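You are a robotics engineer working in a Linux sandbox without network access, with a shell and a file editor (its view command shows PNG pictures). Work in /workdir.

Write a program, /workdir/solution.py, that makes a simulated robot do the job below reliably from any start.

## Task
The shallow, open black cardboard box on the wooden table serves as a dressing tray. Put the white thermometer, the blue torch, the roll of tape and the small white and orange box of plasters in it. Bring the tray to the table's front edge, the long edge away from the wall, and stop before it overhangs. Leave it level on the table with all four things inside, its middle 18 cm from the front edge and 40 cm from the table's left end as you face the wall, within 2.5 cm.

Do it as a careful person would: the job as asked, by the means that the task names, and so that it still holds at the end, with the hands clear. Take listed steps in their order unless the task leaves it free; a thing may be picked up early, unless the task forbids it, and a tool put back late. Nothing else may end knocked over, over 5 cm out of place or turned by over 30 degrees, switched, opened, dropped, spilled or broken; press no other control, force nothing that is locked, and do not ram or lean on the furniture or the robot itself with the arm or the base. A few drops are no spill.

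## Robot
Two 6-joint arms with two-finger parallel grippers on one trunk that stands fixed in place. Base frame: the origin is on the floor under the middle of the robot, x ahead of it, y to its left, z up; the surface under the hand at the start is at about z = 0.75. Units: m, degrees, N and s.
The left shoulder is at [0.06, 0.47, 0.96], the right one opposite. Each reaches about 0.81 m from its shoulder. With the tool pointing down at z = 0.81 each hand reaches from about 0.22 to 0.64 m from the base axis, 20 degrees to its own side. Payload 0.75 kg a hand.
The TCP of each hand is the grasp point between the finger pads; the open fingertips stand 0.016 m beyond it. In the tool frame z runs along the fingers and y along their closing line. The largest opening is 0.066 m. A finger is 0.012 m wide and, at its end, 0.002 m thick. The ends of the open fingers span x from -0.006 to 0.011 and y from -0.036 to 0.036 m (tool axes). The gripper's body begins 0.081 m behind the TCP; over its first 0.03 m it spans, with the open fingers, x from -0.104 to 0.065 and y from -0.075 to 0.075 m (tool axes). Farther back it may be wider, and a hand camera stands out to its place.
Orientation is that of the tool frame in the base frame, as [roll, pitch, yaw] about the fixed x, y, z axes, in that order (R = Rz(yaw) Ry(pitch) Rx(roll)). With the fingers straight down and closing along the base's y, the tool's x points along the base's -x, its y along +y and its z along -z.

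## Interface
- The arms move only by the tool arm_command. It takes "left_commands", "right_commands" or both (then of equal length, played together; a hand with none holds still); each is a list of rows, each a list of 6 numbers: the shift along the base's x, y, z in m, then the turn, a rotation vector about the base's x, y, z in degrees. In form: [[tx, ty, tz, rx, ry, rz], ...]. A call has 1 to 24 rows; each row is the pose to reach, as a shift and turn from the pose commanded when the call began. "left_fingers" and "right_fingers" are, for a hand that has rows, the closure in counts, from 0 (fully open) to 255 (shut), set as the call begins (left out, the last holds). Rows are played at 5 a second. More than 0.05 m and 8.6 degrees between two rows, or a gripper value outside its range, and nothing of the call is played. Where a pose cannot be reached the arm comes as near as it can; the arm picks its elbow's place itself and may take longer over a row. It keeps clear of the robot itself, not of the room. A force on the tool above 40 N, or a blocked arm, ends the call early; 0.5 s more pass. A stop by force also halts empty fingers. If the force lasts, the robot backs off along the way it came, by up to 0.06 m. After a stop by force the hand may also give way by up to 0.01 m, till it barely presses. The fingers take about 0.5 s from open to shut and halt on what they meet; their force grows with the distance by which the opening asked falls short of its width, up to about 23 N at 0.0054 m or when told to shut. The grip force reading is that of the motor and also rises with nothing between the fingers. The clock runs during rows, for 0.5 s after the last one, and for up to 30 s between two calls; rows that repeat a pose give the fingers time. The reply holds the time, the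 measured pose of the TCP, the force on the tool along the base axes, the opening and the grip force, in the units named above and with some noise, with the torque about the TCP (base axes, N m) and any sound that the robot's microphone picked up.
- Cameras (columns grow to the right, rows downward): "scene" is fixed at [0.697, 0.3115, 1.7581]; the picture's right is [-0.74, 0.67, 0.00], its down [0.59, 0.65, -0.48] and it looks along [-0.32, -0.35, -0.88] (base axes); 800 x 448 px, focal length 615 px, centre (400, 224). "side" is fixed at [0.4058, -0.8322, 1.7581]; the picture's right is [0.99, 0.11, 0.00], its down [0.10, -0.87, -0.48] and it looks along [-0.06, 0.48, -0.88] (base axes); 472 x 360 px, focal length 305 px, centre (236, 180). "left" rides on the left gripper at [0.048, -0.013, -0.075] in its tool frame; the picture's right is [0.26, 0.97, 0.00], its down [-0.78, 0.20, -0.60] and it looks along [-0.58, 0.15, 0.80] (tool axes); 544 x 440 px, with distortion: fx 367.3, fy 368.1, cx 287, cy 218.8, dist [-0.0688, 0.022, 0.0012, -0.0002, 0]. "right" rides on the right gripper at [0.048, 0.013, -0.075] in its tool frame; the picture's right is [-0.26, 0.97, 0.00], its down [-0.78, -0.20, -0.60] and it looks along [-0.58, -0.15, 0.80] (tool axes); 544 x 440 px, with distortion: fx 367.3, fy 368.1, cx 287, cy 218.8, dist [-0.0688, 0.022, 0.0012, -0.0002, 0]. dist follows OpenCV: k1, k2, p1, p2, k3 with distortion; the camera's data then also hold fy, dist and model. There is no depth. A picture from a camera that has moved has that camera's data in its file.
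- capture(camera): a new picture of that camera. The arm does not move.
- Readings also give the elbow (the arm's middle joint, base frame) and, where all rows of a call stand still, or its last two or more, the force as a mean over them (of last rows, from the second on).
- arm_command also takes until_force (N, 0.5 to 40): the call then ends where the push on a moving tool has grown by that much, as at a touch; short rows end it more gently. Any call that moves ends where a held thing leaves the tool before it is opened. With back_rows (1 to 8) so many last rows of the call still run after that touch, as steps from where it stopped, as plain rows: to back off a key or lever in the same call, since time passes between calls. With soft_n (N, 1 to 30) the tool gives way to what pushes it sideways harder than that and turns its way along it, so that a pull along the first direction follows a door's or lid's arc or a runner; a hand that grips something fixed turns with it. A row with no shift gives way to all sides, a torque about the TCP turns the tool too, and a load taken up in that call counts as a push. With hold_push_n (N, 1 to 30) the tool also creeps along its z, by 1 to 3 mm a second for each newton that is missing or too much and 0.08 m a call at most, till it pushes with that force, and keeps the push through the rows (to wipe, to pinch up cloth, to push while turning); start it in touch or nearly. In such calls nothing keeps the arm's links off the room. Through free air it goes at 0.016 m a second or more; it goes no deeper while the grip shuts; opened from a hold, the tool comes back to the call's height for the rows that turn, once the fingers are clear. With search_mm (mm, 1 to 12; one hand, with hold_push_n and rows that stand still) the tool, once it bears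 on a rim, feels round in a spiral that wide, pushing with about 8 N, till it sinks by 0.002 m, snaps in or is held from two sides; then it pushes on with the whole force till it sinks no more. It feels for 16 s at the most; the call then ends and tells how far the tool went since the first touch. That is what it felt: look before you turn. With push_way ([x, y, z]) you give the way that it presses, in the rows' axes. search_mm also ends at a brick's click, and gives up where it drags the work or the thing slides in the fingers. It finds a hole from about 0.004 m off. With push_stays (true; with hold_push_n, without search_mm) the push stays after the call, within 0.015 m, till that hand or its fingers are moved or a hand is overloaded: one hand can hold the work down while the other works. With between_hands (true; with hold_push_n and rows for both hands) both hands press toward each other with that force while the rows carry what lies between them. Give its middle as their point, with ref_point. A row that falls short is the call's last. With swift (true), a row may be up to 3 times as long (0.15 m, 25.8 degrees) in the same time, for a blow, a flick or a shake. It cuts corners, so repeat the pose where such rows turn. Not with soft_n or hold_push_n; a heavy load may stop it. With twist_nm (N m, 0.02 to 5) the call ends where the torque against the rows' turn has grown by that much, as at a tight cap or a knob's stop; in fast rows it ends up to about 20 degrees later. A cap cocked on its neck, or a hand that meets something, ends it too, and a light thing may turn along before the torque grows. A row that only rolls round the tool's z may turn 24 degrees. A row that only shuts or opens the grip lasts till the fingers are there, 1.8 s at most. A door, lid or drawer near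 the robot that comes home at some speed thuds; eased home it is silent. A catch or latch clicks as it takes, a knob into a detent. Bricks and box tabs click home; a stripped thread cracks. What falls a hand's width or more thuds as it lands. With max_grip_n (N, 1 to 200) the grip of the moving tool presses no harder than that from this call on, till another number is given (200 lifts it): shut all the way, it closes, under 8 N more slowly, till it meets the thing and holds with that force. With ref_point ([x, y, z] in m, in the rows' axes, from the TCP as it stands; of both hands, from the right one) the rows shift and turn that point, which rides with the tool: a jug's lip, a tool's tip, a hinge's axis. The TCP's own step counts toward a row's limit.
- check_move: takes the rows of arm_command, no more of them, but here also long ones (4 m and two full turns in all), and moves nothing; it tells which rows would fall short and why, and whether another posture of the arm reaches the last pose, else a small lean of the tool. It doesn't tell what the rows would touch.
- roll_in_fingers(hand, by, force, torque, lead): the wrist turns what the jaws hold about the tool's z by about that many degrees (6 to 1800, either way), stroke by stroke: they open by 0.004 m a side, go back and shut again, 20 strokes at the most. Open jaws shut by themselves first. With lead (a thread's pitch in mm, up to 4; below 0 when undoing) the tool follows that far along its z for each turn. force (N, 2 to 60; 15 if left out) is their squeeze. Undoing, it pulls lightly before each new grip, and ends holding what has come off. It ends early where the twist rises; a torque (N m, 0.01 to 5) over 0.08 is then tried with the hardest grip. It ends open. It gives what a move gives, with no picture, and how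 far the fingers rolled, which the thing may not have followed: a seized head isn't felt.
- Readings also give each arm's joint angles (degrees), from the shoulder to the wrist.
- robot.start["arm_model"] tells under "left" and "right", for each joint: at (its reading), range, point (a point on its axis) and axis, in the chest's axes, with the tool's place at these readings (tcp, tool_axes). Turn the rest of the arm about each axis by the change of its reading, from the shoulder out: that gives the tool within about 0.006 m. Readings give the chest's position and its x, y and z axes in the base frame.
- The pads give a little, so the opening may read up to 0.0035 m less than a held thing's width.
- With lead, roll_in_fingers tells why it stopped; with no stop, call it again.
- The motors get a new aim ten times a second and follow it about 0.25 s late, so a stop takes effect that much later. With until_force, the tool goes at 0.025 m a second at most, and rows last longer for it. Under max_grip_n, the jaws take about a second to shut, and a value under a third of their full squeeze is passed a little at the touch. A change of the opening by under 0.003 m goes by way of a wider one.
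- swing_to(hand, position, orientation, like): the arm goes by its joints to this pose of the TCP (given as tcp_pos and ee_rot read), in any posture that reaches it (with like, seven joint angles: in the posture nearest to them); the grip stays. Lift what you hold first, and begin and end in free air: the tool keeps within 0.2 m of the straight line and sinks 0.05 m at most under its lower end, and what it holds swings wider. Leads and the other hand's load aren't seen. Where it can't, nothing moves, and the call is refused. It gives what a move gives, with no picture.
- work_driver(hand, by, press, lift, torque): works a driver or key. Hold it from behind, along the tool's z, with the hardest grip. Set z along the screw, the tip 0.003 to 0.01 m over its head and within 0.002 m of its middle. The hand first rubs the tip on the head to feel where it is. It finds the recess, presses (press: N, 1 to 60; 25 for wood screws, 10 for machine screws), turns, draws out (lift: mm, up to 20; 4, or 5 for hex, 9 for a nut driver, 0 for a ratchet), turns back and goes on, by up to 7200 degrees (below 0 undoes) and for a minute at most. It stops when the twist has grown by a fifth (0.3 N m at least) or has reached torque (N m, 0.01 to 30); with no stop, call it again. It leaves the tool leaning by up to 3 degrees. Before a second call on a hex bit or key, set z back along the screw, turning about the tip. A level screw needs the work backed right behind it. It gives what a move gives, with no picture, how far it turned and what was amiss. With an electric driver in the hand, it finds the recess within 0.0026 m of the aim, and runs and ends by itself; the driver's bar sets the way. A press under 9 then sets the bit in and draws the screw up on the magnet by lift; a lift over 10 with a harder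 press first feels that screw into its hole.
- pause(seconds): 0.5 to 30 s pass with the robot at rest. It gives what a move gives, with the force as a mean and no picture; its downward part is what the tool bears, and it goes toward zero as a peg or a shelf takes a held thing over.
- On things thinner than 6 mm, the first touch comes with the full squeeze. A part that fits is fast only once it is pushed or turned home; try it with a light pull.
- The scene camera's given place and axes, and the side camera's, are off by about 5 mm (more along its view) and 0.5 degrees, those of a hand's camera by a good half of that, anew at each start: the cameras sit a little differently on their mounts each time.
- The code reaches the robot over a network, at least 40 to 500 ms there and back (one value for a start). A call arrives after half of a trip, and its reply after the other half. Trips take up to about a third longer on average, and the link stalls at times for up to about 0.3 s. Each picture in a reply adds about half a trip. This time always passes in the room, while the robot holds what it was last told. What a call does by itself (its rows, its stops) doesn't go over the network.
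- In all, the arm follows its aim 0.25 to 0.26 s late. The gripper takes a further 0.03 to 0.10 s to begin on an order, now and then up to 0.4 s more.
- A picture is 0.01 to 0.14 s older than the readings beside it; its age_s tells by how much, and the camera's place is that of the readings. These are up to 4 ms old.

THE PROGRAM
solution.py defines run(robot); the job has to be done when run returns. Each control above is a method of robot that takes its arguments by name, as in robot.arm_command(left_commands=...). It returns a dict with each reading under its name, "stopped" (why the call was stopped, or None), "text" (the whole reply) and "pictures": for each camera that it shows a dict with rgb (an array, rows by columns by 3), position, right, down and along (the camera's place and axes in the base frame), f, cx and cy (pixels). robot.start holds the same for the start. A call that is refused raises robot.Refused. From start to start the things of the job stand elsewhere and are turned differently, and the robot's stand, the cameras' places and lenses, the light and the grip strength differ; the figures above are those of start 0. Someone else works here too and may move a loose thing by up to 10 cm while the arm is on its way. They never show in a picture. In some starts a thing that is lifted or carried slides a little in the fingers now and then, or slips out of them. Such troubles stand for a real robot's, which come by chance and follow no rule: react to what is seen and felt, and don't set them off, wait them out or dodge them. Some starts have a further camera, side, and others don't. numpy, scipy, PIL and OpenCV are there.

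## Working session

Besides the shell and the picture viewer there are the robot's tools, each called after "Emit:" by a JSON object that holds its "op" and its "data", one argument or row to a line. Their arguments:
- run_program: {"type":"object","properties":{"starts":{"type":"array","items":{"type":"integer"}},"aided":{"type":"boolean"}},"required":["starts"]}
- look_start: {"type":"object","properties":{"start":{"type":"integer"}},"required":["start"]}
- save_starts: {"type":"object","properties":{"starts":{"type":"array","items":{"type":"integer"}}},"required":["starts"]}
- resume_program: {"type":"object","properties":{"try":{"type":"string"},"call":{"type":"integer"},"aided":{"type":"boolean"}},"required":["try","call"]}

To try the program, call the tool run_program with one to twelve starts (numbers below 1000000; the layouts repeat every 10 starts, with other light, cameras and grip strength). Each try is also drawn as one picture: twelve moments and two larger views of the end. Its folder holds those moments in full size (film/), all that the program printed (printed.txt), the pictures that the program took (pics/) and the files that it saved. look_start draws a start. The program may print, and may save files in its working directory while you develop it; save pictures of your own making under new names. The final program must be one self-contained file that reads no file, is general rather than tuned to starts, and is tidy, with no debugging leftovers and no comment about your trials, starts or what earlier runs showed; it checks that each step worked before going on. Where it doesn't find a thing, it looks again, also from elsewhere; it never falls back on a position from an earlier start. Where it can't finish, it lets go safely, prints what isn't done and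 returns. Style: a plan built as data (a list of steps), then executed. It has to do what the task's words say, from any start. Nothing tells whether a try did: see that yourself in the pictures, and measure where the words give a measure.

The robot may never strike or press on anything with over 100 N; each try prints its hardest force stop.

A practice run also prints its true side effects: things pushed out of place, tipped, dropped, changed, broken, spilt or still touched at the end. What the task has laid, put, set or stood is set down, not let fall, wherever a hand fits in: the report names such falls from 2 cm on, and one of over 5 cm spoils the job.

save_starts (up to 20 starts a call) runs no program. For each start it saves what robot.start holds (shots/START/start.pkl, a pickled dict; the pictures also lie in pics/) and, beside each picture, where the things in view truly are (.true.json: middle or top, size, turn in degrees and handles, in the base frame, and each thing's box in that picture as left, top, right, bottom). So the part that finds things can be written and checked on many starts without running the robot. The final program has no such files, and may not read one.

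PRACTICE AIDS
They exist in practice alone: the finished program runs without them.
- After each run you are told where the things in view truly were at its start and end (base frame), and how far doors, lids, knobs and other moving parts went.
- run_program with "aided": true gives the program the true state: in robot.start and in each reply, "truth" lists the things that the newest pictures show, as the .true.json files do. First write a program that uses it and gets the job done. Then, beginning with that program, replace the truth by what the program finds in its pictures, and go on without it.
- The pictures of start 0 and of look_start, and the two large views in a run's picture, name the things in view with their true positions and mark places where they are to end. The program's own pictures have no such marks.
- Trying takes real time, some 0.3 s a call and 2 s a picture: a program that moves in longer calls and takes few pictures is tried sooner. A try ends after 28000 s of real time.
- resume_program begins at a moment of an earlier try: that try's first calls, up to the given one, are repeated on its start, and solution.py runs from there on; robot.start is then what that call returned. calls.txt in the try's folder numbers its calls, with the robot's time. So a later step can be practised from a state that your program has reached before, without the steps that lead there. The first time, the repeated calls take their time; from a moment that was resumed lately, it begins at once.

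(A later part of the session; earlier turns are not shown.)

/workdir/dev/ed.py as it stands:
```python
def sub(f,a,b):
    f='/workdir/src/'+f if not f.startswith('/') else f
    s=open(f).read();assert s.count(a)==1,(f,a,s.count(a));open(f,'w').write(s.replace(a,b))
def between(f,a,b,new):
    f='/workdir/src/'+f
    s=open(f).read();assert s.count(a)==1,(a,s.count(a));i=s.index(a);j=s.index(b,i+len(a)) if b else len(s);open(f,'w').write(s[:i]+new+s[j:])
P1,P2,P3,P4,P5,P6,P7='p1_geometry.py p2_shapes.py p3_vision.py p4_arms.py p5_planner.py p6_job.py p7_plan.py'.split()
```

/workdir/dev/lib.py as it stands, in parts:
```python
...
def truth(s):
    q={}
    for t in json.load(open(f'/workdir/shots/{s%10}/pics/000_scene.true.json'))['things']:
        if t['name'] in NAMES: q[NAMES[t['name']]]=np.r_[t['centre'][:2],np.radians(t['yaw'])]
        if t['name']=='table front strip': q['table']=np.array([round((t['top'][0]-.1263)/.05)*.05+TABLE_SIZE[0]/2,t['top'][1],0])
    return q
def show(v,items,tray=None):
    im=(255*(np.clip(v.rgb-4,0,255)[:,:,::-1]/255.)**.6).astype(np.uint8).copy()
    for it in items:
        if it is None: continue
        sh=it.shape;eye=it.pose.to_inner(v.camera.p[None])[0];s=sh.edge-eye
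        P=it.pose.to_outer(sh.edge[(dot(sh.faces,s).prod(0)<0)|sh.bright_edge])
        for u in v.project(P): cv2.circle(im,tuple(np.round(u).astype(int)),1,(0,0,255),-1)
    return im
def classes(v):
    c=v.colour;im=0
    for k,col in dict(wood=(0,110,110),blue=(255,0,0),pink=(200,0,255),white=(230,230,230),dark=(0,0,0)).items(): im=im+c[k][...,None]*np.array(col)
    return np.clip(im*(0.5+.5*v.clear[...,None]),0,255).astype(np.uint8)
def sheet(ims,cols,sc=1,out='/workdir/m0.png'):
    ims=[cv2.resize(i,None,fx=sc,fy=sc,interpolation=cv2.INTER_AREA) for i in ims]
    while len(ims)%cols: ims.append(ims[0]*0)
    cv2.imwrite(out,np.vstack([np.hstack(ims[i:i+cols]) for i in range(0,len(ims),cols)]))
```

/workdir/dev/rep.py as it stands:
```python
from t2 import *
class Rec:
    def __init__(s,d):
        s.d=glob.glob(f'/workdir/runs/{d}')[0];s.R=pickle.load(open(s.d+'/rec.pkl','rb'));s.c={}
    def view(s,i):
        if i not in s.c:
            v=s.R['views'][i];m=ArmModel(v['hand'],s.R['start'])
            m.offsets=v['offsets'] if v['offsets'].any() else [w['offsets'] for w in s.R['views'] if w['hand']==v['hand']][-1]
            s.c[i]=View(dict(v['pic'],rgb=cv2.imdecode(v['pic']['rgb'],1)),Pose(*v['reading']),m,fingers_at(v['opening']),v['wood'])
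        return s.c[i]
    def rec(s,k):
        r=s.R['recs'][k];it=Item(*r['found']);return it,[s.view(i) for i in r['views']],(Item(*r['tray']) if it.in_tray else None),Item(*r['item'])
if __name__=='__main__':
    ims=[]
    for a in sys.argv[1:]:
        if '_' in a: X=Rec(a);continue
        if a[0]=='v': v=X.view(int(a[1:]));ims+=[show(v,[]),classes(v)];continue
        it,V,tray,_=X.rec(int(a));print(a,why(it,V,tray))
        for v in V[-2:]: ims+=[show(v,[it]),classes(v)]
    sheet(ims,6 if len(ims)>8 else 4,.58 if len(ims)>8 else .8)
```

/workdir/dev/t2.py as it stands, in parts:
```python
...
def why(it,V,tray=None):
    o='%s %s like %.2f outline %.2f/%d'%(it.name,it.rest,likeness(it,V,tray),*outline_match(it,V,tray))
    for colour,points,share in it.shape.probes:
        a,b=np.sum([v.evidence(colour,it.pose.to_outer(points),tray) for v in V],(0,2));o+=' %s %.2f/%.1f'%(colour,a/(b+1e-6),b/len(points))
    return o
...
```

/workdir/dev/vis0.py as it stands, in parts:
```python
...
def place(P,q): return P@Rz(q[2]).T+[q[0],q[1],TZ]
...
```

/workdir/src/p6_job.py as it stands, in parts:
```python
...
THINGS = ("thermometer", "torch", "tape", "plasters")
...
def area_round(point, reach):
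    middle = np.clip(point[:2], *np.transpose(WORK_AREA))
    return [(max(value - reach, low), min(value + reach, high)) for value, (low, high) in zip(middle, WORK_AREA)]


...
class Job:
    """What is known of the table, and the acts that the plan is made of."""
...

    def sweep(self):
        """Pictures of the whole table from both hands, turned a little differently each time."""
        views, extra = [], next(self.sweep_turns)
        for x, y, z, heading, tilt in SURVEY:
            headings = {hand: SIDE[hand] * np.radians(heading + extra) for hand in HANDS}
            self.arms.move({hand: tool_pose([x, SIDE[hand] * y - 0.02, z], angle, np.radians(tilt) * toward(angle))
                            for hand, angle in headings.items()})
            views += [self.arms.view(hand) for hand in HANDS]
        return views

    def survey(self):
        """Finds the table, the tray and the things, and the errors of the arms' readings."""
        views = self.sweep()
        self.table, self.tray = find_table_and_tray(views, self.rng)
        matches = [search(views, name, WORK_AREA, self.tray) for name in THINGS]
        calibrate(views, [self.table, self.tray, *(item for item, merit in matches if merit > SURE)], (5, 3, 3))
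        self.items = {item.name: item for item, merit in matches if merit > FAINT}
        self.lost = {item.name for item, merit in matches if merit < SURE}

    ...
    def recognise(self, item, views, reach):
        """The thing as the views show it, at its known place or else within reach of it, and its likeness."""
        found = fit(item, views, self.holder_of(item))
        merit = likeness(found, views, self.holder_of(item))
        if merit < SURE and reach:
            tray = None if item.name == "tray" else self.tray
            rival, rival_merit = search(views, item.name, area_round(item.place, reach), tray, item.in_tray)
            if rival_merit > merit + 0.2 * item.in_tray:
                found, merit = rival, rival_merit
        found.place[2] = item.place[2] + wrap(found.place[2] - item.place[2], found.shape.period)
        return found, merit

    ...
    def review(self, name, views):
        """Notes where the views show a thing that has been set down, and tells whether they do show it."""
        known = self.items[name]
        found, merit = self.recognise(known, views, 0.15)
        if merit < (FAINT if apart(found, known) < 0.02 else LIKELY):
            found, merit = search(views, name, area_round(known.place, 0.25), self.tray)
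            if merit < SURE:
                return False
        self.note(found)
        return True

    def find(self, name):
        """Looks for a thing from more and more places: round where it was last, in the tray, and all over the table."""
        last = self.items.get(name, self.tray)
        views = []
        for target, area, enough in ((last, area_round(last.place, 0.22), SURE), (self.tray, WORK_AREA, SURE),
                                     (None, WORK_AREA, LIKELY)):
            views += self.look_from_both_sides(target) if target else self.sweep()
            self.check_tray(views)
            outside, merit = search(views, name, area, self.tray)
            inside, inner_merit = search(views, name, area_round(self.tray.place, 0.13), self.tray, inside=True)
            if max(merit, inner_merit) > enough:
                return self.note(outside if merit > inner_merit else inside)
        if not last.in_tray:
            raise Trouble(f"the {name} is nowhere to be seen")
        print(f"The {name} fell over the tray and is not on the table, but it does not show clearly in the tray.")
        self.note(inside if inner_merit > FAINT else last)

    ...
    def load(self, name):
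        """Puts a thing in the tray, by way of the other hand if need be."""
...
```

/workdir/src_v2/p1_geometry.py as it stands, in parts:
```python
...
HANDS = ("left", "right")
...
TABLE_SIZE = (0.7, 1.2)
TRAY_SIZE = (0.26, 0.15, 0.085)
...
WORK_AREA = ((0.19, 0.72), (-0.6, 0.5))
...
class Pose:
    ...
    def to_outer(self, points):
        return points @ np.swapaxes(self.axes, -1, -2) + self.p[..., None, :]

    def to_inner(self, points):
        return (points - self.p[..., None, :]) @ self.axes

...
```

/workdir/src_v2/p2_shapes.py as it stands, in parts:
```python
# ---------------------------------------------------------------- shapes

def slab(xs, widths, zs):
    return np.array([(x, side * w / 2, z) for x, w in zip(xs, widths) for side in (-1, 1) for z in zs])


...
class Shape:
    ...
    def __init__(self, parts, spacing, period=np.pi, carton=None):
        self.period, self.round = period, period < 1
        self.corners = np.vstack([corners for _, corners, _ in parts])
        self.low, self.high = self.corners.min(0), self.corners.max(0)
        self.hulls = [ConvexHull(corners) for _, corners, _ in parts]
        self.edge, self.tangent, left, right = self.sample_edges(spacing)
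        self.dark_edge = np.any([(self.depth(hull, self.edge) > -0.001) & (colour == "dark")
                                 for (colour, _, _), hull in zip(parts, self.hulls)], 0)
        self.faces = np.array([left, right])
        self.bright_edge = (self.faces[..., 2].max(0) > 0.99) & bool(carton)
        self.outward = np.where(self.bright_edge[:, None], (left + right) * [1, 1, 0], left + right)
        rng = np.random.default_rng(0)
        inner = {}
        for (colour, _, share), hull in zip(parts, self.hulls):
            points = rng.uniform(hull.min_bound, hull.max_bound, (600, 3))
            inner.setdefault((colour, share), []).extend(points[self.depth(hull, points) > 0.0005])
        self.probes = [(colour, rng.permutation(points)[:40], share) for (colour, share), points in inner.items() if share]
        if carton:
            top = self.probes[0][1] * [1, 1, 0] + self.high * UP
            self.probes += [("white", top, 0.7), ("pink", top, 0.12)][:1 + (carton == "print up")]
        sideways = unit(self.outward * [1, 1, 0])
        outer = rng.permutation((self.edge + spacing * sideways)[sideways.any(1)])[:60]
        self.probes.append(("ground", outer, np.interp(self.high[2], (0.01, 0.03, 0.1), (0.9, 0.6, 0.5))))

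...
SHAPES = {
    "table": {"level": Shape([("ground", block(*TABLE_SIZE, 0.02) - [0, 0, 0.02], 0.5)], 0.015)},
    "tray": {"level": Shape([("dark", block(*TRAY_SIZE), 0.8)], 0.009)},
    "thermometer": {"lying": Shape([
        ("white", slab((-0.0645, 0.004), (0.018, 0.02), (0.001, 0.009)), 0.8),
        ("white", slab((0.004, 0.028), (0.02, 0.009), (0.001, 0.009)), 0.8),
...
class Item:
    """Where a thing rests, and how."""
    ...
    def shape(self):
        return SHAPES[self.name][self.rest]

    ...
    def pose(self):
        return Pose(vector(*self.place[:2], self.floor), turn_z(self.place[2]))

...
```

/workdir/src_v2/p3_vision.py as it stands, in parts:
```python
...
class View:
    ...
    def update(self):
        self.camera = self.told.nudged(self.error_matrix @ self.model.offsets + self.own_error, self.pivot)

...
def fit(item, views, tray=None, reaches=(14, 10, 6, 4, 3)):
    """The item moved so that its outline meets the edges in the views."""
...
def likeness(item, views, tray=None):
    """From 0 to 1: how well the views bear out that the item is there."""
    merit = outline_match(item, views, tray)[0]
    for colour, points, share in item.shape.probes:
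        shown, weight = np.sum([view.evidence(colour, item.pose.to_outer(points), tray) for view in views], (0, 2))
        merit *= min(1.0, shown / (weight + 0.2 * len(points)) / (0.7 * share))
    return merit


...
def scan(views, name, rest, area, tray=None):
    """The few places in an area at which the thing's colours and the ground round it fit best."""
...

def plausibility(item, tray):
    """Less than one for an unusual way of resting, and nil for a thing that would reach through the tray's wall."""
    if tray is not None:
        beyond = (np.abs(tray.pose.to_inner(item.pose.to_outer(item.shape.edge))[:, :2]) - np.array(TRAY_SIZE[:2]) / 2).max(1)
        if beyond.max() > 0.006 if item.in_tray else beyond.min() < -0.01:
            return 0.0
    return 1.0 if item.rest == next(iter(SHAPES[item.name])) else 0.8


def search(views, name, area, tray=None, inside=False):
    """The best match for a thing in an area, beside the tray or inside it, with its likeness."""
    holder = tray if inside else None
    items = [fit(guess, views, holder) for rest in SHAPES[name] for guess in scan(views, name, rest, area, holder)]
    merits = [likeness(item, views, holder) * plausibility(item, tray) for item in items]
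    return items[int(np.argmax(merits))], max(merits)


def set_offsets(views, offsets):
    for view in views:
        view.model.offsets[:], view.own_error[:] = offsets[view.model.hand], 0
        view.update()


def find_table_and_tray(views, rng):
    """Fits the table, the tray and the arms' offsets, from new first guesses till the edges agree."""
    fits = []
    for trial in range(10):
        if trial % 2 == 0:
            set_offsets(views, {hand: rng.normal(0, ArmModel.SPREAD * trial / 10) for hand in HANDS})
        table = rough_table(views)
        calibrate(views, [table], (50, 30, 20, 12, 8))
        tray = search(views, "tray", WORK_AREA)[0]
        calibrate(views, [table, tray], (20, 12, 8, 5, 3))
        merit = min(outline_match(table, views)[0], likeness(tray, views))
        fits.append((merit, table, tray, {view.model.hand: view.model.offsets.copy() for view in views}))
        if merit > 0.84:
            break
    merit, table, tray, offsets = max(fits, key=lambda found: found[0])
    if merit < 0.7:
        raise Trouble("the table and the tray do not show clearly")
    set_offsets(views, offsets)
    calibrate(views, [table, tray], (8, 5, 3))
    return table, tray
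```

```bash
cd /workdir; awk '/> take torch/{f=1} f{print; n++} n>34{exit}' runs/016_start47/log.txt | cut -c1-200
```

```text
 186.2 #128 > take torch
            mv l [268. 156. 816.] err [ 1.5 -2.   2.7] 0.4 F [-1.  2.  6.] w55.1 [  58.   19.    0.  116.   -7.   41. -129.]
            mv l [268. 156. 806.] err [ 0.9 -2.4  2.3] 0.4 F [ 3. -3.  6.] w55.1 [  58.   20.    0.  116.   -7.   39. -129.]
            mv l [268. 156. 797.] err [ 0.1  0.9 -1. ] 0.6 F [ 2. -0.  6.] w55.1 [  58.   22.    0.  117.   -8.   38. -128.]
            mv l [268. 156. 790.] err [ 0.6 -0.5  0.9] 0.3 F [ 3. -2.  7.] w55.1 [  58.   23.    0.  117.   -8.   36. -128.]
            mv l [268. 156. 784.] err [-0.6 -0.8  0.5] 0.5 F [ 2. -4.  5.] w55.1 [  59.   24.    0.  117.   -8.   35. -128.]
            mv l [268. 156. 779.] err [-1.3  0.4 -0.7] 0.4 F [ 0. -2.  6.] w55.1 [  58.   25.    0.  117.   -8.   35. -128.]
            mv l [268. 156. 775.] err [-0.1  0.3 -0.5] 0.2 F [ 0. -1.  5.] w55.1 [  58.   25.    0.  117.   -9.   34. -127.]
            mv l [268. 156. 773.] err [ 0.   1.2 -1.4] 0.4 F [-0.  2.  5.] w55.1 [  58.   26.    0.  117.   -9.   34. -127.]
 194.1 #136    lower left 0.6 err [0.  1.2 0.6] 0.4 F [-0.  2.  5.]
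 197.3 #137    fingers l 0 -> 28.2 N 18.6
            mv l [269. 157. 906.] err [ -2.2   3.2 -15.1] 1.8 F [ -1.   0. -10.] w26.8 [  58.   10.    0.  112.   -6.   56. -131.]
            mv l [269. 157. 906.] err [-0.1 -0.3 -0.5] 0.5 F [ -0.   0. -11.] w26.8 [  58.    9.    0.  111.   -6.   57. -131.]
 201.3 #139 > set_down torch
            mv l [484.  56. 906.] err [-1.3 -2.6  7.7] 1.6 F [-20.  17.  -4.] w26.5 [  43.   44.    0.   53.    4.   69. -132.]
 205.7 #142      search 1 tray/leve(577,4,17) 0.31
 205.7 #142    rec13 [25] tray/leve(518,96,90) -> tray/leve(577,4,17) 0.31 true(605,78,792,-71,t0)
 205.7 #142    held expected [511.8  51.3 912. ] 0 true(495,35,862,-21,t62)
            mv l [489.  51. 868.] err [-1.7  0.3  0.8] 0.4 F [-20.  18.   1.] w26.2 [  43.   48.    0.   52.    5.   67. -132.]
            mv l [489.  51. 862.] err [ 1.4 -1.6  6.7] 0.6 F [-17.  15.   6.] w26.2 [  43.   49.    0.   52.    5.   66. -132.]
            mv l [489.  51. 852.] err [ 4.4 -4.8 16.2] 2.1 F [-1.  1. 15.] w26.2 [  43.   49.    0.   52.    5.   64. -133.]
 210.5 #146    lower left 91.2 err [ 4.2 -4.9 91.1] 2.2 F [ 4. -6. 14.]
 210.5 #146 > let_go
            mv l [493.  46. 907.] err [ -5.1   6.3 -30.3] 3.1 F [-16.  13.  -5.] w26.2 [  43.   49.    0.   50.    5.   70. -133.]
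            mv l [493.  46. 907.] err [  0.5   1.3 -14.9] 1.6 F [ 0. -2. -7.] w26.2 [  43.   49.    0.   47.    5.   71. -133.]
            mv l [493.  46. 907.] err [ 1.8 -0.1 -4.8] 0.5 F [ 13. -13.  -5.] w26.2 [  43.   48.    0.   47.    5.   71. -133.]
 216.2 #151 STOPPED stopped in row 13 (left hand): the held thing left the tool; the commanded pose is now the measured one
 219.5 #151 TROUBLE put the torch in the tray a move was stopped (stopped in row 13 (left hand): the held thing left the tool; the commanded pose is now the measured one)
 219.5 #151 > let_go
 223.3 #153    fingers l 55 -> 55.3 N 0.1
 223.3 #153 > find torch
 224.7 #154    fingers l 66 -> 66.0 N 0.1
            mv l [ 242.  211. 1008.] err [ 2.2 -3.   4.9] 1.1 F [  9. -12.   2.] w66.0 [ 55.  -6.   0. 107.   0.  80.  14.]
            mv l [ 378.  366. 1080.] err [-4.1  2.1  3.7] 1.0 F [-11.   3.  -9.] w66.0 [ 15.  -7.   0.  95.   7.  89. -44.]
            mv r [264.  -8. 978.] err [-0.9 -5.5 -2.3] 1.1 F [ -7. -15.  -3.] w65.6 [66. 21.  0. 79.  2. 68.  3.]
```

```bash
cd /workdir; cat > dev/widths.py <<'E'
import sys,re,glob,numpy as np
name=sys.argv[1]
for d in sorted(sum((glob.glob('/workdir/runs/'+a) for a in sys.argv[2:]),[])):
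    on=False;o=[]
    for l in open(d+'/log.txt'):
        if ' plan ' in l and 'FAULT' not in l: al=re.search(r' al(\S+)',l)[1]
        if '> take' in l: want=l.split()[-1].startswith(name)
        if '> measure' in l: want=False
        if 'fingers' in l and '->' in l:
            if ' 0 ->' in l and want: on=True;w0=float(l.split()[-3]);o=[f'al{al} w{w0}'];ws=[];t=''
            elif on:
                on=False;ws=np.array(ws)-w0;print(d.split('/')[-1].replace('start',''),*o,' '.join('%+.1f'%w for w in (*ws[:4],*ws[-1:])),t)
        if on and ' mv ' in l: ws.append(float(re.search(r' w([\d.]+)',l)[1]))
        if on and 'STOPPED' in l: t+=' SLIP'
        if on and 'held expected' in l and 'true' in l and 'old' not in l:
            e=np.array(re.search(r'\[(.*?)\]',l)[1].split(),float);T=re.search(r'true\((.*?),t(\d+)',l);tr=np.array(T[1].split(',')[:3],float);t+=f' dz{tr[2]-e[2]:+.0f} t{T[2]}'
E
python3 dev/widths.py torch '01[0-2]_*' '01[56]_*'; python3 dev/widths.py therm '012_start25' '016_start4[67]'; python3 dev/widths.py plas '012_start2[245]' '016_start4[67]'
```

```text
010_18 al-12 w28.2   SLIP
010_18 al-35 w28.5 +0.0 +0.0 +0.0 +0.0 +0.0  dz-4 t17
011_10 al-15 w28.5 +0.0 +0.0 +0.0 +0.0 +0.0  dz-1 t7
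011_11 al-13 w28.5 +0.0 +0.0 +0.0 +0.0 +0.0  dz-2 t3
011_12 al-34 w29.0 -0.1 -0.1 -0.1 -0.1 -0.1  dz-2 t9
011_13 al9 w28.0 +0.0 +0.0 +0.0 +0.0 +0.0  dz-4 t2
011_14 al-24 w28.7 +0.0 +0.0 +0.0 +0.0 +0.0  dz-2 t6
011_15 al-13 w28.1 +0.0 +0.0 +0.0 +0.0 +0.0  dz-3 t3
011_16 al10 w28.7 +0.0 +0.0 +0.0 +0.0 +0.0  dz-2 t10
011_17 al-7 w28.2 +0.0 +0.0 +0.0 +0.0 +0.0  dz-2 t10
011_19 al-4 w28.3 +0.0 +0.0 +0.0 +0.0 +0.0  dz-2 t6
012_20 al-9 w28.3 +0.0 +0.0 +0.0 +0.0 +0.0  dz-2 t7
012_21 al-4 w28.5 +0.0 +0.0 -0.1 -0.1 +0.0  dz-5 t13
012_22 al-26 w28.5 +0.0 +0.0 +0.0 +0.0 +0.0  dz-2 t19
012_23 al-17 w28.6 +0.0 +0.0 +0.0 +0.0 +0.0  dz-4 t6
012_24 al-5 w28.5 +0.0 +0.0 +0.0 +0.0 +0.0  dz-2 t8
012_25 al-11 w28.1 +0.0 +0.0 +0.0 +0.0 +0.0  dz-2 t4
012_26 al-1 w28.1 +0.0 +0.0 +0.0 +0.0 +0.0  dz-2 t14
012_27 al-27 w28.5 +0.0 +0.0 +0.0 +0.0 +0.0  dz-2 t9
012_28 al-10 w28.4 +0.0 +0.0 +0.0 +0.0 +0.0  dz-3 t1
012_29 al-13 w28.4 +0.0 +0.0 +0.0 +0.0 +0.0  dz-2 t7
012_30 al-9 w28.3 +0.0 +0.0 +0.0 +0.0 -0.1  dz-1 t10
012_31 al-13 w28.2 +0.0 +0.0 +0.0 +0.0 +0.0  dz-2 t3
015_105 al-9 w28.1 +0.0 +0.0 +0.0 +0.0 +0.0  dz-2 t3
015_107 al-5 w28.3 +0.0 +0.0 +0.0 +0.0 +0.0  dz-2 t11
015_109 al-24 w29.0 -0.4 -0.4 -0.4 -0.4 -0.4  dz-5 t11
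016_38 al-12 w28.0 +0.0 +0.0 +0.0 +0.0 +0.0  dz-3 t3
016_39 al-28 w28.2 +0.0 +0.0 +0.0 +0.0 +0.0  dz-2 t10
016_40 al-18 w28.5 +0.0 +0.0 +0.0 +0.0 +0.0  dz-2 t8
016_41 al-15 w28.4 +0.0 +0.0 +0.0 +0.0 +0.0  dz-2 t3
016_42 al-35 w28.4 +0.0 +0.0 +0.0 +0.0 +0.0  dz+0 t13
016_43 al-7 w28.5 +0.0 +0.0 +0.0 +0.0 +0.0  dz-4 t8
016_44 al2 w28.5 +0.0 +0.0 +0.0 +0.0 +0.0  dz-2 t6
016_45 al0 w28.2 +0.0 +0.0 +0.0 +0.0 +0.0  dz-3 t11
016_46 al-32 w28.3   SLIP
016_46 al-16 w28.4 +0.0 +0.0 +0.0 +0.0 +0.0  dz-2 t14
016_47 al-24 w28.2 -1.4 -1.4 -1.7 -2.0 -2.0  dz-50 t62 SLIP
016_47 al11 w28.4 +0.1 +0.1 +0.0 +0.0 +0.1  dz-9 t18
016_48 al-16 w28.1 +0.0 +0.0 +0.0 +0.0 +0.0  dz-3 t4
016_49 al-16 w28.4   SLIP
016_49 al-15 w28.5 +0.0 +0.0 +0.0 +0.0 +0.0  dz-2 t9
012_25 al-23 w19.1 -0.1 -0.1 -0.1 -0.1 +0.0  dz-10 t17
016_46 al-16 w18.4 +0.0 +0.0 +0.0 +0.0 +0.0  dz-2 t3
016_46 al-25 w18.8 +0.0 +0.0 +0.0 +0.0 +0.0  dz-7 t7
016_47 al-30 w18.6 +0.0 +0.0 +0.0 +0.0 -0.1  dz-25 t33
016_47 al-35 w18.7 -0.3 -0.3 -0.3 -0.3 +0.2  dz-3 t6
012_22 al-8 w25.2 +0.0 +0.0 +0.0 +0.0 +0.2  dz-6 t6
012_24 al-10 w25.0 +0.0 +0.0 +0.0 +0.0 +0.5  dz-16 t13
012_25 al4 w25.0 +0.0 -0.2 -0.3 -0.3 -0.3  dz-21 t5 SLIP
016_46 al-9 w24.6 +0.1 +0.1 +0.1 +0.1 +0.8  dz-1 t3
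016_47 al11 w24.7 +0.0 +0.0 +0.0 +0.0 +0.0  dz+0 t1
```

```bash
cd /workdir; python3 - <<'E'
import json
for t in json.load(open('shots/7/pics/000_scene.true.json'))['things']:
    if 'torch' in t['name'] or 'therm' in t['name'] or 'plaster' in t['name']: print(t)
E
python3 - <<'E'
import pickle,numpy as np
for d in ('016_start46','016_start49','010_start18'):
    R=pickle.load(open(f'/workdir/runs/{d}/rec.pkl','rb'));E=R['events']
    for i,(k,r) in enumerate(E):
        if r['stopped']:
            print(d)
            for k,r in E[i-1:i+2]:
                h='left';print('  ',r['t'],len(k.get('left_commands',[])),np.round(k.get('left_commands',[[0]])[-1],3),r[h+'_tcp_pos'],r[h+'_gripper_width'],r[h+'_finger_force'],r['stopped'])
E
```

```text
{'name': 'digital thermometer', 'centre': [0.344, -0.143, 0.755], 'size': [0.129, 0.02, 0.011], 'yaw': 177.0, 'tilt': 0, 'foot_top_z': [0.75, 0.761], 'box': [370, 167, 411, 179]}
{'name': 'pocket torch', 'centre': [0.296, 0.142, 0.767], 'size': [0.13, 0.036, 0.036], 'yaw': -17.0, 'tilt': 2, 'foot_top_z': [0.746, 0.787], 'box': [382, 106, 418, 126]}
{'name': 'plaster tape roll', 'centre': [0.442, -0.259, 0.762], 'size': [0.036, 0.036, 0.025], 'yaw': 144.0, 'tilt': 0, 'foot_top_z': [0.75, 0.775], 'box': [405, 195, 419, 210]}
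{'name': 'box of fabric plasters', 'centre': [0.313, 0.026, 0.802], 'size': [0.072, 0.026, 0.105], 'yaw': 34.0, 'tilt': 0, 'foot_top_z': [0.75, 0.855], 'box': [383, 108, 407, 143]}
{'name': 'torch switch', 'centre': [0.299, 0.141, 0.784], 'moves': 'slides', 'axis': [0.95, -0.3, 0.04], 'now': 0.0, 'shut_open': [0.0, 0.008]}
{'name': 'thermometer button', 'centre': [0.398, -0.146, 0.762], 'moves': 'slides', 'axis': [0.0, 0.0, -1.0], 'now': -0.0, 'shut_open': [0.0, 0.001]}
016_start46
   204.2 8 [0. 0. 0. 0. 0. 0.] [0.378, 0.357, 0.7714] 0.0283 19.3 None
   207.0 10 [ 0.    -0.001  0.136 -0.162  0.037 -0.071] [0.3764, 0.3571, 0.8785] 0.0005 0.1 stopped in row 10 (left hand): the held thing left the tool; the commanded pose is now the measured one
   211.7 3 [0. 0. 0. 0. 0. 0.] [0.3763, 0.3574, 0.8778] 0.0589 0.1 None
016_start49
   136.9 8 [0. 0. 0. 0. 0. 0.] [0.2784, 0.2233, 0.7709] 0.0284 17.2 None
   139.3 10 [-0.001 -0.001  0.137 -0.177  0.157 -0.49 ] [0.277, 0.2239, 0.8585] 0.0001 15.2 stopped in row 9 (left hand): the held thing left the tool; the commanded pose is now the measured one
   142.8 3 [0. 0. 0. 0. 0. 0.] [0.2765, 0.2248, 0.8568] 0.0529 0.1 None
010_start18
   192.1 8 [0. 0. 0. 0. 0. 0.] [0.2819, 0.3269, 0.7738] 0.0282 18.6 None
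   195.1 10 [-0.002 -0.003  0.136 -1.587  0.883 -1.769] [0.2785, 0.3258, 0.8979] 0.0001 5.2 stopped in row 10 (left hand): the held thing left the tool; the commanded pose is now the measured one
   198.5 3 [0. 0. 0. 0. 0. 0.] [0.2783, 0.3257, 0.8978] 0.0548 0.0 None
```

```bash
cd /workdir; for s in 38 39 48; do echo == $s; grep -v ' mv ' runs/016_start$s/log.txt | grep -E 'plast' | grep -v '\*' | cut -c1-150; done; cat dev/t2.py | head -20
```

```text
== 38
  21.2 #20      search 10 plast/stan(348,-120,88) 0.93
 379.9 #277 > aim plasters
 391.2 #282      search 1 plast/stan(372,-133,39) 0.41
 391.2 #282    rec32 [47] plast/stan(348,-119,87) -> plast/stan(372,-133,39) 0.41 true(350,-124,802,87,t0)
 391.2 #282 > aim plasters
 400.5 #287      search 1 plast/stan(349,-122,88) 0.79
 400.5 #287    rec34 [49] plast/stan(372,-133,39) -> plast/stan(349,-122,88) 0.79 true(350,-124,802,87,t0)
 400.5 #287 > aim plasters
 410.6 #292      search 1 plast/stan(371,-114,123) 0.47
 410.6 #292    rec36 [51] plast/stan(349,-122,88) -> plast/stan(371,-114,123) 0.47 true(350,-124,802,87,t0)
 410.6 #292 > aim plasters
 416.7 #296      search 1 plast/stan(354,-120,87) 0.88
 416.7 #296    rec38 [53] plast/stan(371,-114,123) -> plast/stan(354,-120,87) 0.88 true(350,-124,802,87,t0)
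 416.7 #296 > aim plasters
 430.6 #302    rec40 [55] plast/stan(354,-120,87) -> plast/stan(350,-124,87) 0.79 true(350,-124,802,87,t0)
 435.9 #307    rec41 [57] plast/stan(350,-124,87) -> plast/stan(350,-124,87) 0.74 true(350,-124,802,87,t0)
 435.9 #307 > take plasters
 451.9 #319 > set_down plasters
 474.2 #339 > check_landing plasters right
== 39
  26.7 #20      search 10 plast/stan(183,-47,173) 0.48
  51.7 #30 > find plasters
  65.8 #39      search 4 plast/stan(209,-26,89) 0.86
 286.3 #179 > aim plasters
 297.7 #183      search 1 plast/on e(182,123,90) 0.65
 297.7 #183    rec18 [36] plast/stan(209,-26,89) -> plast/on e(182,123,90) 0.65 true(211,-23,802,88,t0)
 297.7 #183 TROUBLE put the plasters in the tray there is no safe way to take the plasters to the tray from where it is on edge
 307.5 #184 > find plasters
 326.1 #194      search 4 plast/stan(207,-27,93) 0.39
 341.9 #203      search 8 plast/lyin(174,-27,172) 0.32
 376.6 #224      search 18 plast/stan(208,-58,100) 0.27
 376.6 #224 TROUBLE find the plasters the plasters is nowhere to be seen
 388.5 #225 > find plasters
 405.8 #235      search 4 plast/stan(209,-29,96) 0.24
 421.9 #244      search 8 plast/stan(208,-27,94) 0.45
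 456.3 #264      search 18 plast/stan(206,-26,87) 0.58
 456.3 #264 > aim plasters
 480.4 #269    rec26 [74] plast/stan(206,-26,87) -> plast/stan(209,-27,88) 0.73 true(211,-23,802,88,t0)
 487.5 #274    rec27 [76] plast/stan(209,-27,88) -> plast/stan(209,-27,90) 0.45 true(211,-23,802,88,t0)
 487.5 #274 > take plasters
 505.2 #286 > set_down plasters
 538.8 #307 > check_landing plasters right
== 48
  21.4 #20      search 10 plast/stan(349,-120,88) 0.92
 368.1 #265 > aim plasters
 375.4 #269      search 1 plast/on e(355,-159,105) 0.40
 375.4 #269    rec28 [42] plast/stan(349,-119,88) -> plast/on e(355,-159,105) 0.40 true(350,-124,802,87,t0)
 375.4 #269 > find plasters
 388.6 #279      search 4 plast/stan(351,-119,87) 0.68
 388.6 #279 > aim plasters
 395.3 #283      search 1 plast/stan(375,-136,40) 0.39
 395.3 #283    rec31 [48] plast/stan(351,-119,87) -> plast/stan(375,-136,40) 0.39 true(350,-124,802,87,t0)
 395.3 #283 > find plasters
 409.1 #293      search 4 plast/stan(351,-120,87) 0.70
 409.1 #293 > aim plasters
 416.6 #297      search 1 plast/stan(371,-112,127) 0.45
 416.6 #297    rec34 [54] plast/stan(351,-120,87) -> plast/stan(371,-112,127) 0.45 true(350,-124,802,87,t0)
 416.6 #297 > aim plasters
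 423.4 #301      search 1 plast/stan(355,-119,87) 0.88
 423.4 #301    rec36 [56] plast/stan(371,-112,127) -> plast/stan(355,-119,87) 0.88 true(350,-124,802,87,t0)
 423.4 #301 > aim plasters
 430.0 #305    rec38 [58] plast/stan(355,-119,87) -> plast/stan(354,-119,86) 0.80 true(350,-124,802,87,t0)
 438.7 #311    rec39 [60] plast/stan(354,-119,86) -> plast/stan(352,-120,87) 0.82 true(350,-124,802,87,t0)
 438.7 #311 > take plasters
 454.2 #323 > set_down plasters
 479.2 #344 > check_landing plasters left
from t1 import *
def crops(V,it,k=4,tray=None,size=.085):
    c=[]
    for v in sorted(V,key=lambda v:-v.sees(it.pose.to_outer(it.shape.edge),tray).mean()/np.linalg.norm(it.middle-v.camera.p))[:k]:
        u=v.project(it.middle);d=np.linalg.norm(it.middle-v.camera.p);r=int(size*367/d)
        a=[cv2.resize(cv2.getRectSubPix(x,(2*r,2*r),tuple(map(float,np.clip(u,-500,1000)))),(200,200),interpolation=cv2.INTER_CUBIC) for x in (show(v,[it]),classes(v))]
        c.append(np.hstack(a))
    return (c+[c[0]*0]*k)[:k]
def why(it,V,tray=None):
    o='%s %s like %.2f outline %.2f/%d'%(it.name,it.rest,likeness(it,V,tray),*outline_match(it,V,tray))
    for colour,points,share in it.shape.probes:
        a,b=np.sum([v.evidence(colour,it.pose.to_outer(points),tray) for v in V],(0,2));o+=' %s %.2f/%.1f'%(colour,a/(b+1e-6),b/len(points))
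    return o
if __name__=='__main__':
  ims=[]
  for s,n,rest,d in [(69,'torch','lying',(0,0,0)),(65,'torch','lying',(0,0,0)),(69,'plasters','standing',(0,0,0)),(69,'plasters','on edge',(-29,-501,2)),(62,'thermometer','lying',(342,-298,-68)),(64,'plasters','lying',(330,-461,46))]:
    V,M=load(s);T=truth(s)
    I={n:Item(n,list(SHAPES[n])[0],T[n].copy()) for n in T}
    calibrate(V,[I['table'],I['tray']],(40,30,20,12,8,5,3))
    it=fit(Item(n,rest,T[n]+np.array(d)*[1e-3,1e-3,np.pi/180]),V)
```

```bash
cd /workdir/dev; cat > rep2.py <<'E'
from rep import *
# show a rec's first view with the true pose drawn
ims=[]
for a in sys.argv[1:]:
    if '_' in a: X=Rec(a);continue
    if a[0]=='v': i=int(a[1:].split(':')[0]);name=a.split(':')[1]
    else: r=X.R['recs'][int(a)];i=r['views'][0];name=r['item'][0]
    v=X.view(i);c,y,_,_=X.R['views'][i]['T'][name]
    it=fit(Item(name,list(SHAPES[name])[0],np.array([c[0],c[1],np.radians(y)])),[v],None,(6,4,3))
    print(a,it.place*[1e3,1e3,57.3],why(it,[v]));ims+=[show(v,[it]),classes(v)]
sheet(ims,4,.7)
E
python3 rep2.py 016_start38 32 36 016_start48 28 016_start39 18 v38:plasters v40:plasters
```

```text
32 [ 353.6 -120.9   87.6] plasters standing like 0.20 outline 0.89/79 solid 1.00/1.0 white 1.00/1.0 pink 0.02/1.0 ground 0.55/1.0
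36 [ 353.5 -121.    87.5] plasters standing like 0.21 outline 0.89/79 solid 1.00/1.0 white 1.00/1.0 pink 0.02/1.0 ground 0.56/1.0
28 [ 354.9 -120.2   87.8] plasters standing like 0.06 outline 0.87/77 solid 1.00/1.0 white 1.00/1.0 pink 0.01/1.0 ground 0.59/1.0
18 [209.  -26.6  88.5] plasters standing like 0.58 outline 0.69/47 solid 1.00/1.0 white 0.91/1.0 pink 0.33/1.0 ground 0.37/0.8
v38:plasters [206.4 -27.1  86.2] plasters standing like 0.06 outline 0.58/21 solid 1.00/0.5 white 0.99/0.6 pink 0.06/0.6 ground 0.12/0.4
v40:plasters [207.8 -22.5  82.8] plasters standing like 0.02 outline 0.15/4 solid 0.88/0.6 white 0.48/0.1 pink 0.67/0.1 ground 0.24/0.5
```

View /workdir/m0.png

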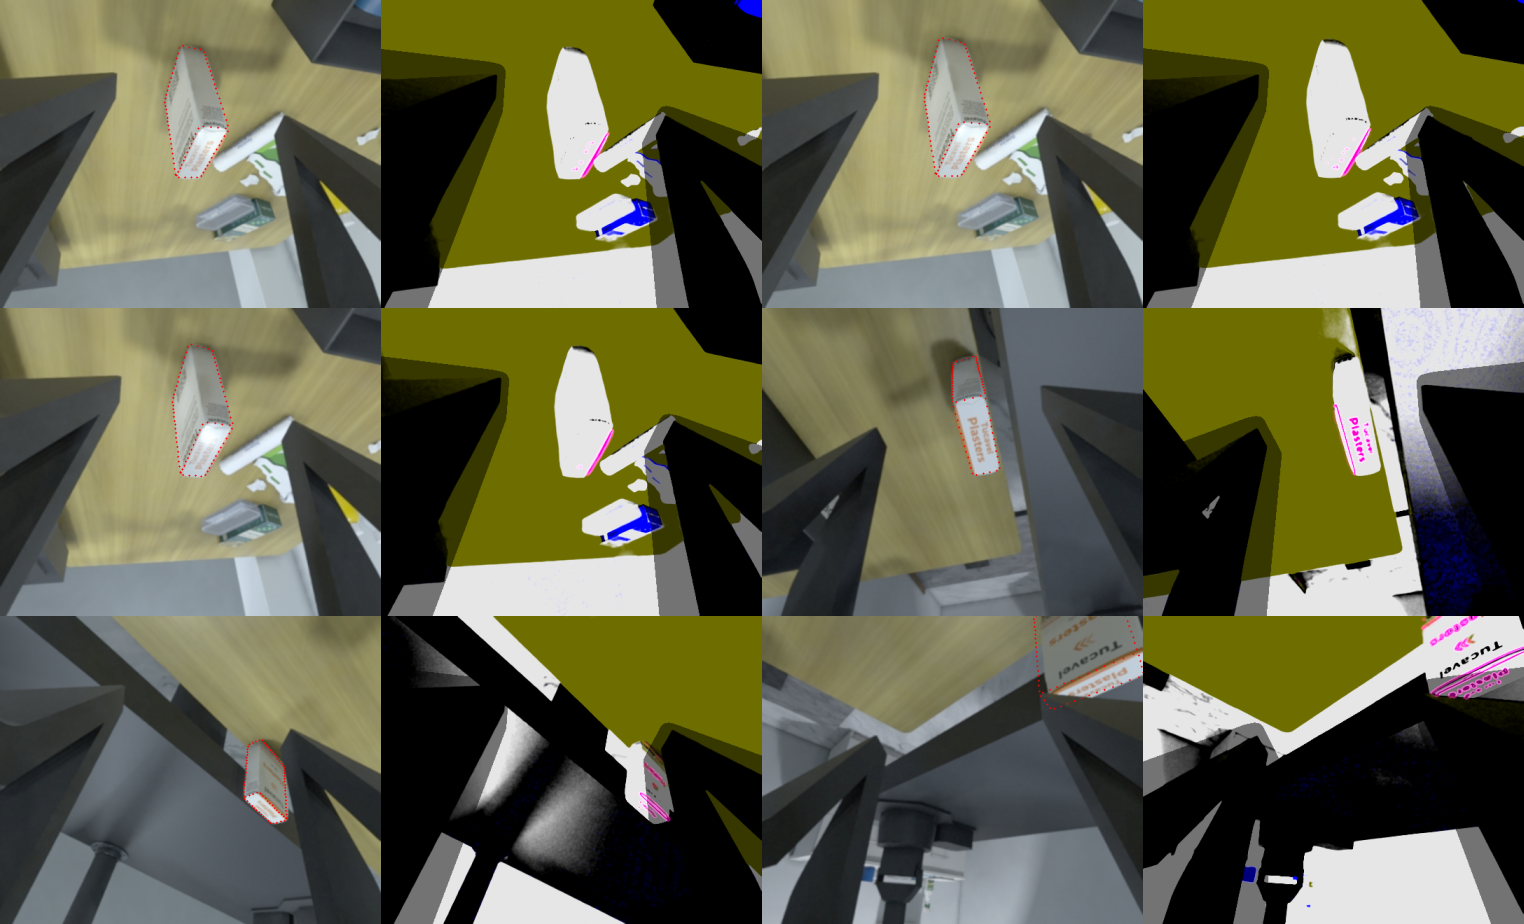

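```bash
cd /workdir/dev; python3 - <<'E'
from ed import *
sub(P3,"""        merit *= min(1.0, shown / (weight + 0.2 * len(points)) / (0.7 * share))
""","""        merit *= np.clip(shown / (weight + 0.2 * len(points)) / (0.7 * share), 0.75 * (share == PRINT_SHARE), 1.0)
""")
sub(P2,'("pink", top, 0.12)]','("pink", top, PRINT_SHARE)]')
sub(P2,'''# ---------------------------------------------------------------- shapes
''','''# ---------------------------------------------------------------- shapes

PRINT_SHARE = 0.12

''')
sub(P3,'''    """From 0 to 1: how well the views bear out that the item is there."""''','''    """From 0 to 1: how well the views bear out that the item is there. Glare may wipe out print, so that counts little."""''')
between(P3,"def plausibility(","def set_offsets",'''def plausibility(item, table, tray):
    """Less than one for an unusual way of resting, and nil off the table or through the tray's wall."""
    if (np.abs(table.pose.to_inner(item.pose.p[None])[0, :2]) > np.array(TABLE_SIZE) / 2 + 0.003).any():
        return 0.0
    if item.name != "tray":
        beyond = (np.abs(tray.pose.to_inner(item.pose.to_outer(item.shape.edge))[:, :2]) - np.array(TRAY_SIZE[:2]) / 2).max(1)
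        if beyond.max() > 0.006 if item.in_tray else beyond.min() < -0.01:
            return 0.0
    return 1.0 if item.rest == next(iter(SHAPES[item.name])) else 0.8


def search(views, name, area, table, tray, inside=False):
    """The best match for a thing in an area, beside the tray or inside it, with its likeness."""
    holder = tray if inside else None
    items = [fit(guess, views, holder) for rest in SHAPES[name] for guess in scan(views, name, rest, area, holder)]
    merits = [likeness(item, views, holder) * plausibility(item, table, tray) for item in items]
    return items[int(np.argmax(merits))], max(merits)


''')
sub(P3,'search(views, "tray", WORK_AREA)[0]','search(views, "tray", WORK_AREA, table, None)[0]')
sub(P6,"search(views, name, WORK_AREA, self.tray)","self.search(name, views, WORK_AREA)")
sub(P6,"""            tray = None if item.name == "tray" else self.tray
            rival, rival_merit = search(views, item.name, area_round(item.place, reach), tray, item.in_tray)
            if rival_merit > merit + 0.2 * item.in_tray:""","""            rival, rival_merit = self.search(item.name, views, area_round(item.place, reach), item.in_tray)
            if rival_merit > merit + 0.2:""")
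sub(P6,"search(views, name, area_round(known.place, 0.25), self.tray)","self.search(name, views, area_round(known.place, 0.25))")
sub(P6,"search(views, name, area, self.tray)","self.search(name, views, area)")
sub(P6,"search(views, name, area_round(self.tray.place, 0.13), self.tray, inside=True)","self.search(name, views, area_round(self.tray.place, 0.13), inside=True)")
sub(P6,'''    def sweep(self):''','''    def search(self, name, views, area, inside=False):
        return search(views, name, area, self.table, self.tray, inside)

    def sweep(self):''')
E
grep -n "search(" ../src/*.py v1.py v2.py t1.py | cut -c1-170; cat v1.py; cat v2.py; cat t1.py | head -20
```

```text
../src/p3_vision.py:275:def search(views, name, area, table, tray, inside=False):
../src/p3_vision.py:297:        tray = search(views, "tray", WORK_AREA, table, None)[0]
../src/p6_job.py:113:    def search(self, name, views, area, inside=False):
../src/p6_job.py:114:        return search(views, name, area, self.table, self.tray, inside)
../src/p6_job.py:130:        matches = [self.search(name, views, WORK_AREA) for name in THINGS]
../src/p6_job.py:163:            rival, rival_merit = self.search(item.name, views, area_round(item.place, reach), item.in_tray)
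../src/p6_job.py:182:            found, merit = self.search(name, views, area_round(known.place, 0.25))
../src/p6_job.py:196:            outside, merit = self.search(name, views, area)
../src/p6_job.py:197:            inside, inner_merit = self.search(name, views, area_round(self.tray.place, 0.13), inside=True)
from rep import *
X=Rec(sys.argv[1]);n=sys.argv[2];idx=eval(sys.argv[3]);V=[X.view(i) for i in idx]
T=X.R['views'][idx[-1]]['T'][n]
it=fit(Item(n,list(SHAPES[n])[0],np.r_[T[0][:2],np.radians(T[1])]),V)
print(why(it,V));
for i,v in zip(idx,V): print(i,why(it,[v]))
sheet(crops(V,it,8),4)
from rep import *
X=Rec(sys.argv[1]);n=sys.argv[2];idx=eval(sys.argv[3]);V=[X.view(i) for i in idx]
T=X.R['views'][idx[-1]]['T'][n];print(T)
for rest in SHAPES[n]:
    for g in scan(V,n,rest,WORK_AREA):
        f=fit(g,V);print(rest,g.place*[1e3,1e3,57],f.place*[1e3,1e3,57],why(f,V))
from lib import *
def load(s,keep=range(6)):
    l=pickle.load(open(glob.glob(f'../runs/*_start{s}/log.pkl')[0],'rb'))
    M={h:ArmModel(h,l[0][2]) for h in HANDS}
    return [View(r['pictures'][c],read_pose(last,c),M[c],fingers_at(last[c+'_gripper_width'])) for i,(c,last,r) in enumerate(l) if i//2 in keep],M
if __name__=='__main__':
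  for s in map(int,sys.argv[1:]):
    t0=time.time();V,M=load(s);T=truth(s)
    table=rough_table(V)
    tray=scan(V,'tray','level',((.25,.7),(-.4,.35)),count=1)[0]
    err=lambda it:np.r_[(it.place-T[it.name])[:2]*1e3,np.degrees(wrap(it.place[2]-T[it.name][2],it.shape.period))]
    print(s,'init',err(table),err(tray),end=' ')
    calibrate(V,[table,tray],(40,30,20,12,8,5,3))
    print('cal',err(table),err(tray),'match %.2f %.2f'%(outline_match(table,V)[0],likeness(tray,V)),'t %.1f'%(time.time()-t0))
    I=[]
    for n in('thermometer','torch','tape','plasters'):
        c=[fit(g,V) for rest in SHAPES[n] for g in scan(V,n,rest,((.17,.65),(-.55,.48)))]
        m=np.array([likeness(i,V) for i in c]);ok=np.array([np.abs(err(i)[:2]).max()<15 and abs(err(i)[2])<10 and i.rest==list(SHAPES[n])[0] for i in c])
        it=c[m.argmax()];I.append(it);j=(m*~ok).argmax();print('   ',n[:5],'%.2f@%d'%((m*ok).max(),(m*ok).argmax()),'vs %.2f'%m[j],c[j].rest,err(c[j]).round(),end='')
    calibrate(V,[table,tray]+I,(5,3,3))
```

```bash
cd /workdir/dev; cat > allrec.py <<'E'
from rep import *
class R_: pass
for d in sorted(sum((glob.glob('/workdir/runs/'+a) for a in sys.argv[1:]),[])):
    X=Rec(d.split('/')[-1]);s=int(d.split('start')[-1]);r=R_();r.start=X.R['start'];J=Job(r);T=truth(s)
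    J.table=Item('table','level',T['table']);J.tray=Item('tray','level',T['tray'].copy());o=[]
    V=[X.view(i) for i in range(10)]
    offs={h:[w['offsets'] for w in X.R['views'] if w['hand']==h][-1] for h in HANDS}
    for v in V: v.model.offsets=offs[v.model.hand];v.update()
    for n in THINGS:
        it,m=J.search(n,V,WORK_AREA);e=np.linalg.norm(it.place[:2]-T[n][:2])*1e3
        if e>12 or m<.6: o.append(f'S:{n[:5]}/{it.rest[:4]} e{e:.0f} m{m:.2f}')
    for k,rec in enumerate(X.R['recs']):
        it=Item(*rec['item'])
        if it.name!='plasters' and not os.environ.get('ALL') or it.name=='tray' or not rec['reach']: continue
        w=X.R['views'][rec['views'][0]];J.tray=Item(*rec['tray'])
        if it.name not in w['T'] or abs(w['T'][it.name][2]-w['t'])>1: continue
        f,m=J.recognise(it,[X.view(i) for i in rec['views']],rec['reach']);c=w['T'][it.name][0]
        e=np.linalg.norm(f.place[:2]-c[:2])*1e3;e0=np.linalg.norm(rec['found'][2][:2]-c[:2])*1e3
        if max(e,e0)>12 or m<.45: o.append(f'r{k}:{it.name[:5]}{"*"*it.in_tray}/{f.rest[:4]} e{e0:.0f}>{e:.0f} m{rec["merit"]:.2f}>{m:.2f}')
    print(d.split('/')[-1],*o,sep=' | ',flush=True)
E
sed -i '1i import os' allrec.py; time python3 allrec.py '016_*' '015_*'
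```

```text
015_start105 | S:torch/lyin e7 m0.51
015_start107 | r29:plast*/stan e7>7 m0.43>0.43
015_start109
016_start38 | r32:plast/stan e24>5 m0.41>0.67 | r36:plast/stan e24>5 m0.47>0.67
016_start39 | r18:plast/stan e149>4 m0.65>0.57
016_start40 | S:plast/stan e2 m0.59
016_start41
016_start42
016_start43
016_start44
016_start45
016_start46
016_start47
016_start48 | r28:plast/stan e36>7 m0.40>0.66 | r31:plast/stan e27>7 m0.39>0.66 | r34:plast/stan e24>7 m0.45>0.67
016_start49 | S:plast/lyin e488 m0.22
real	1m37.036s
user	1m36.809s
sys	0m0.316s
```

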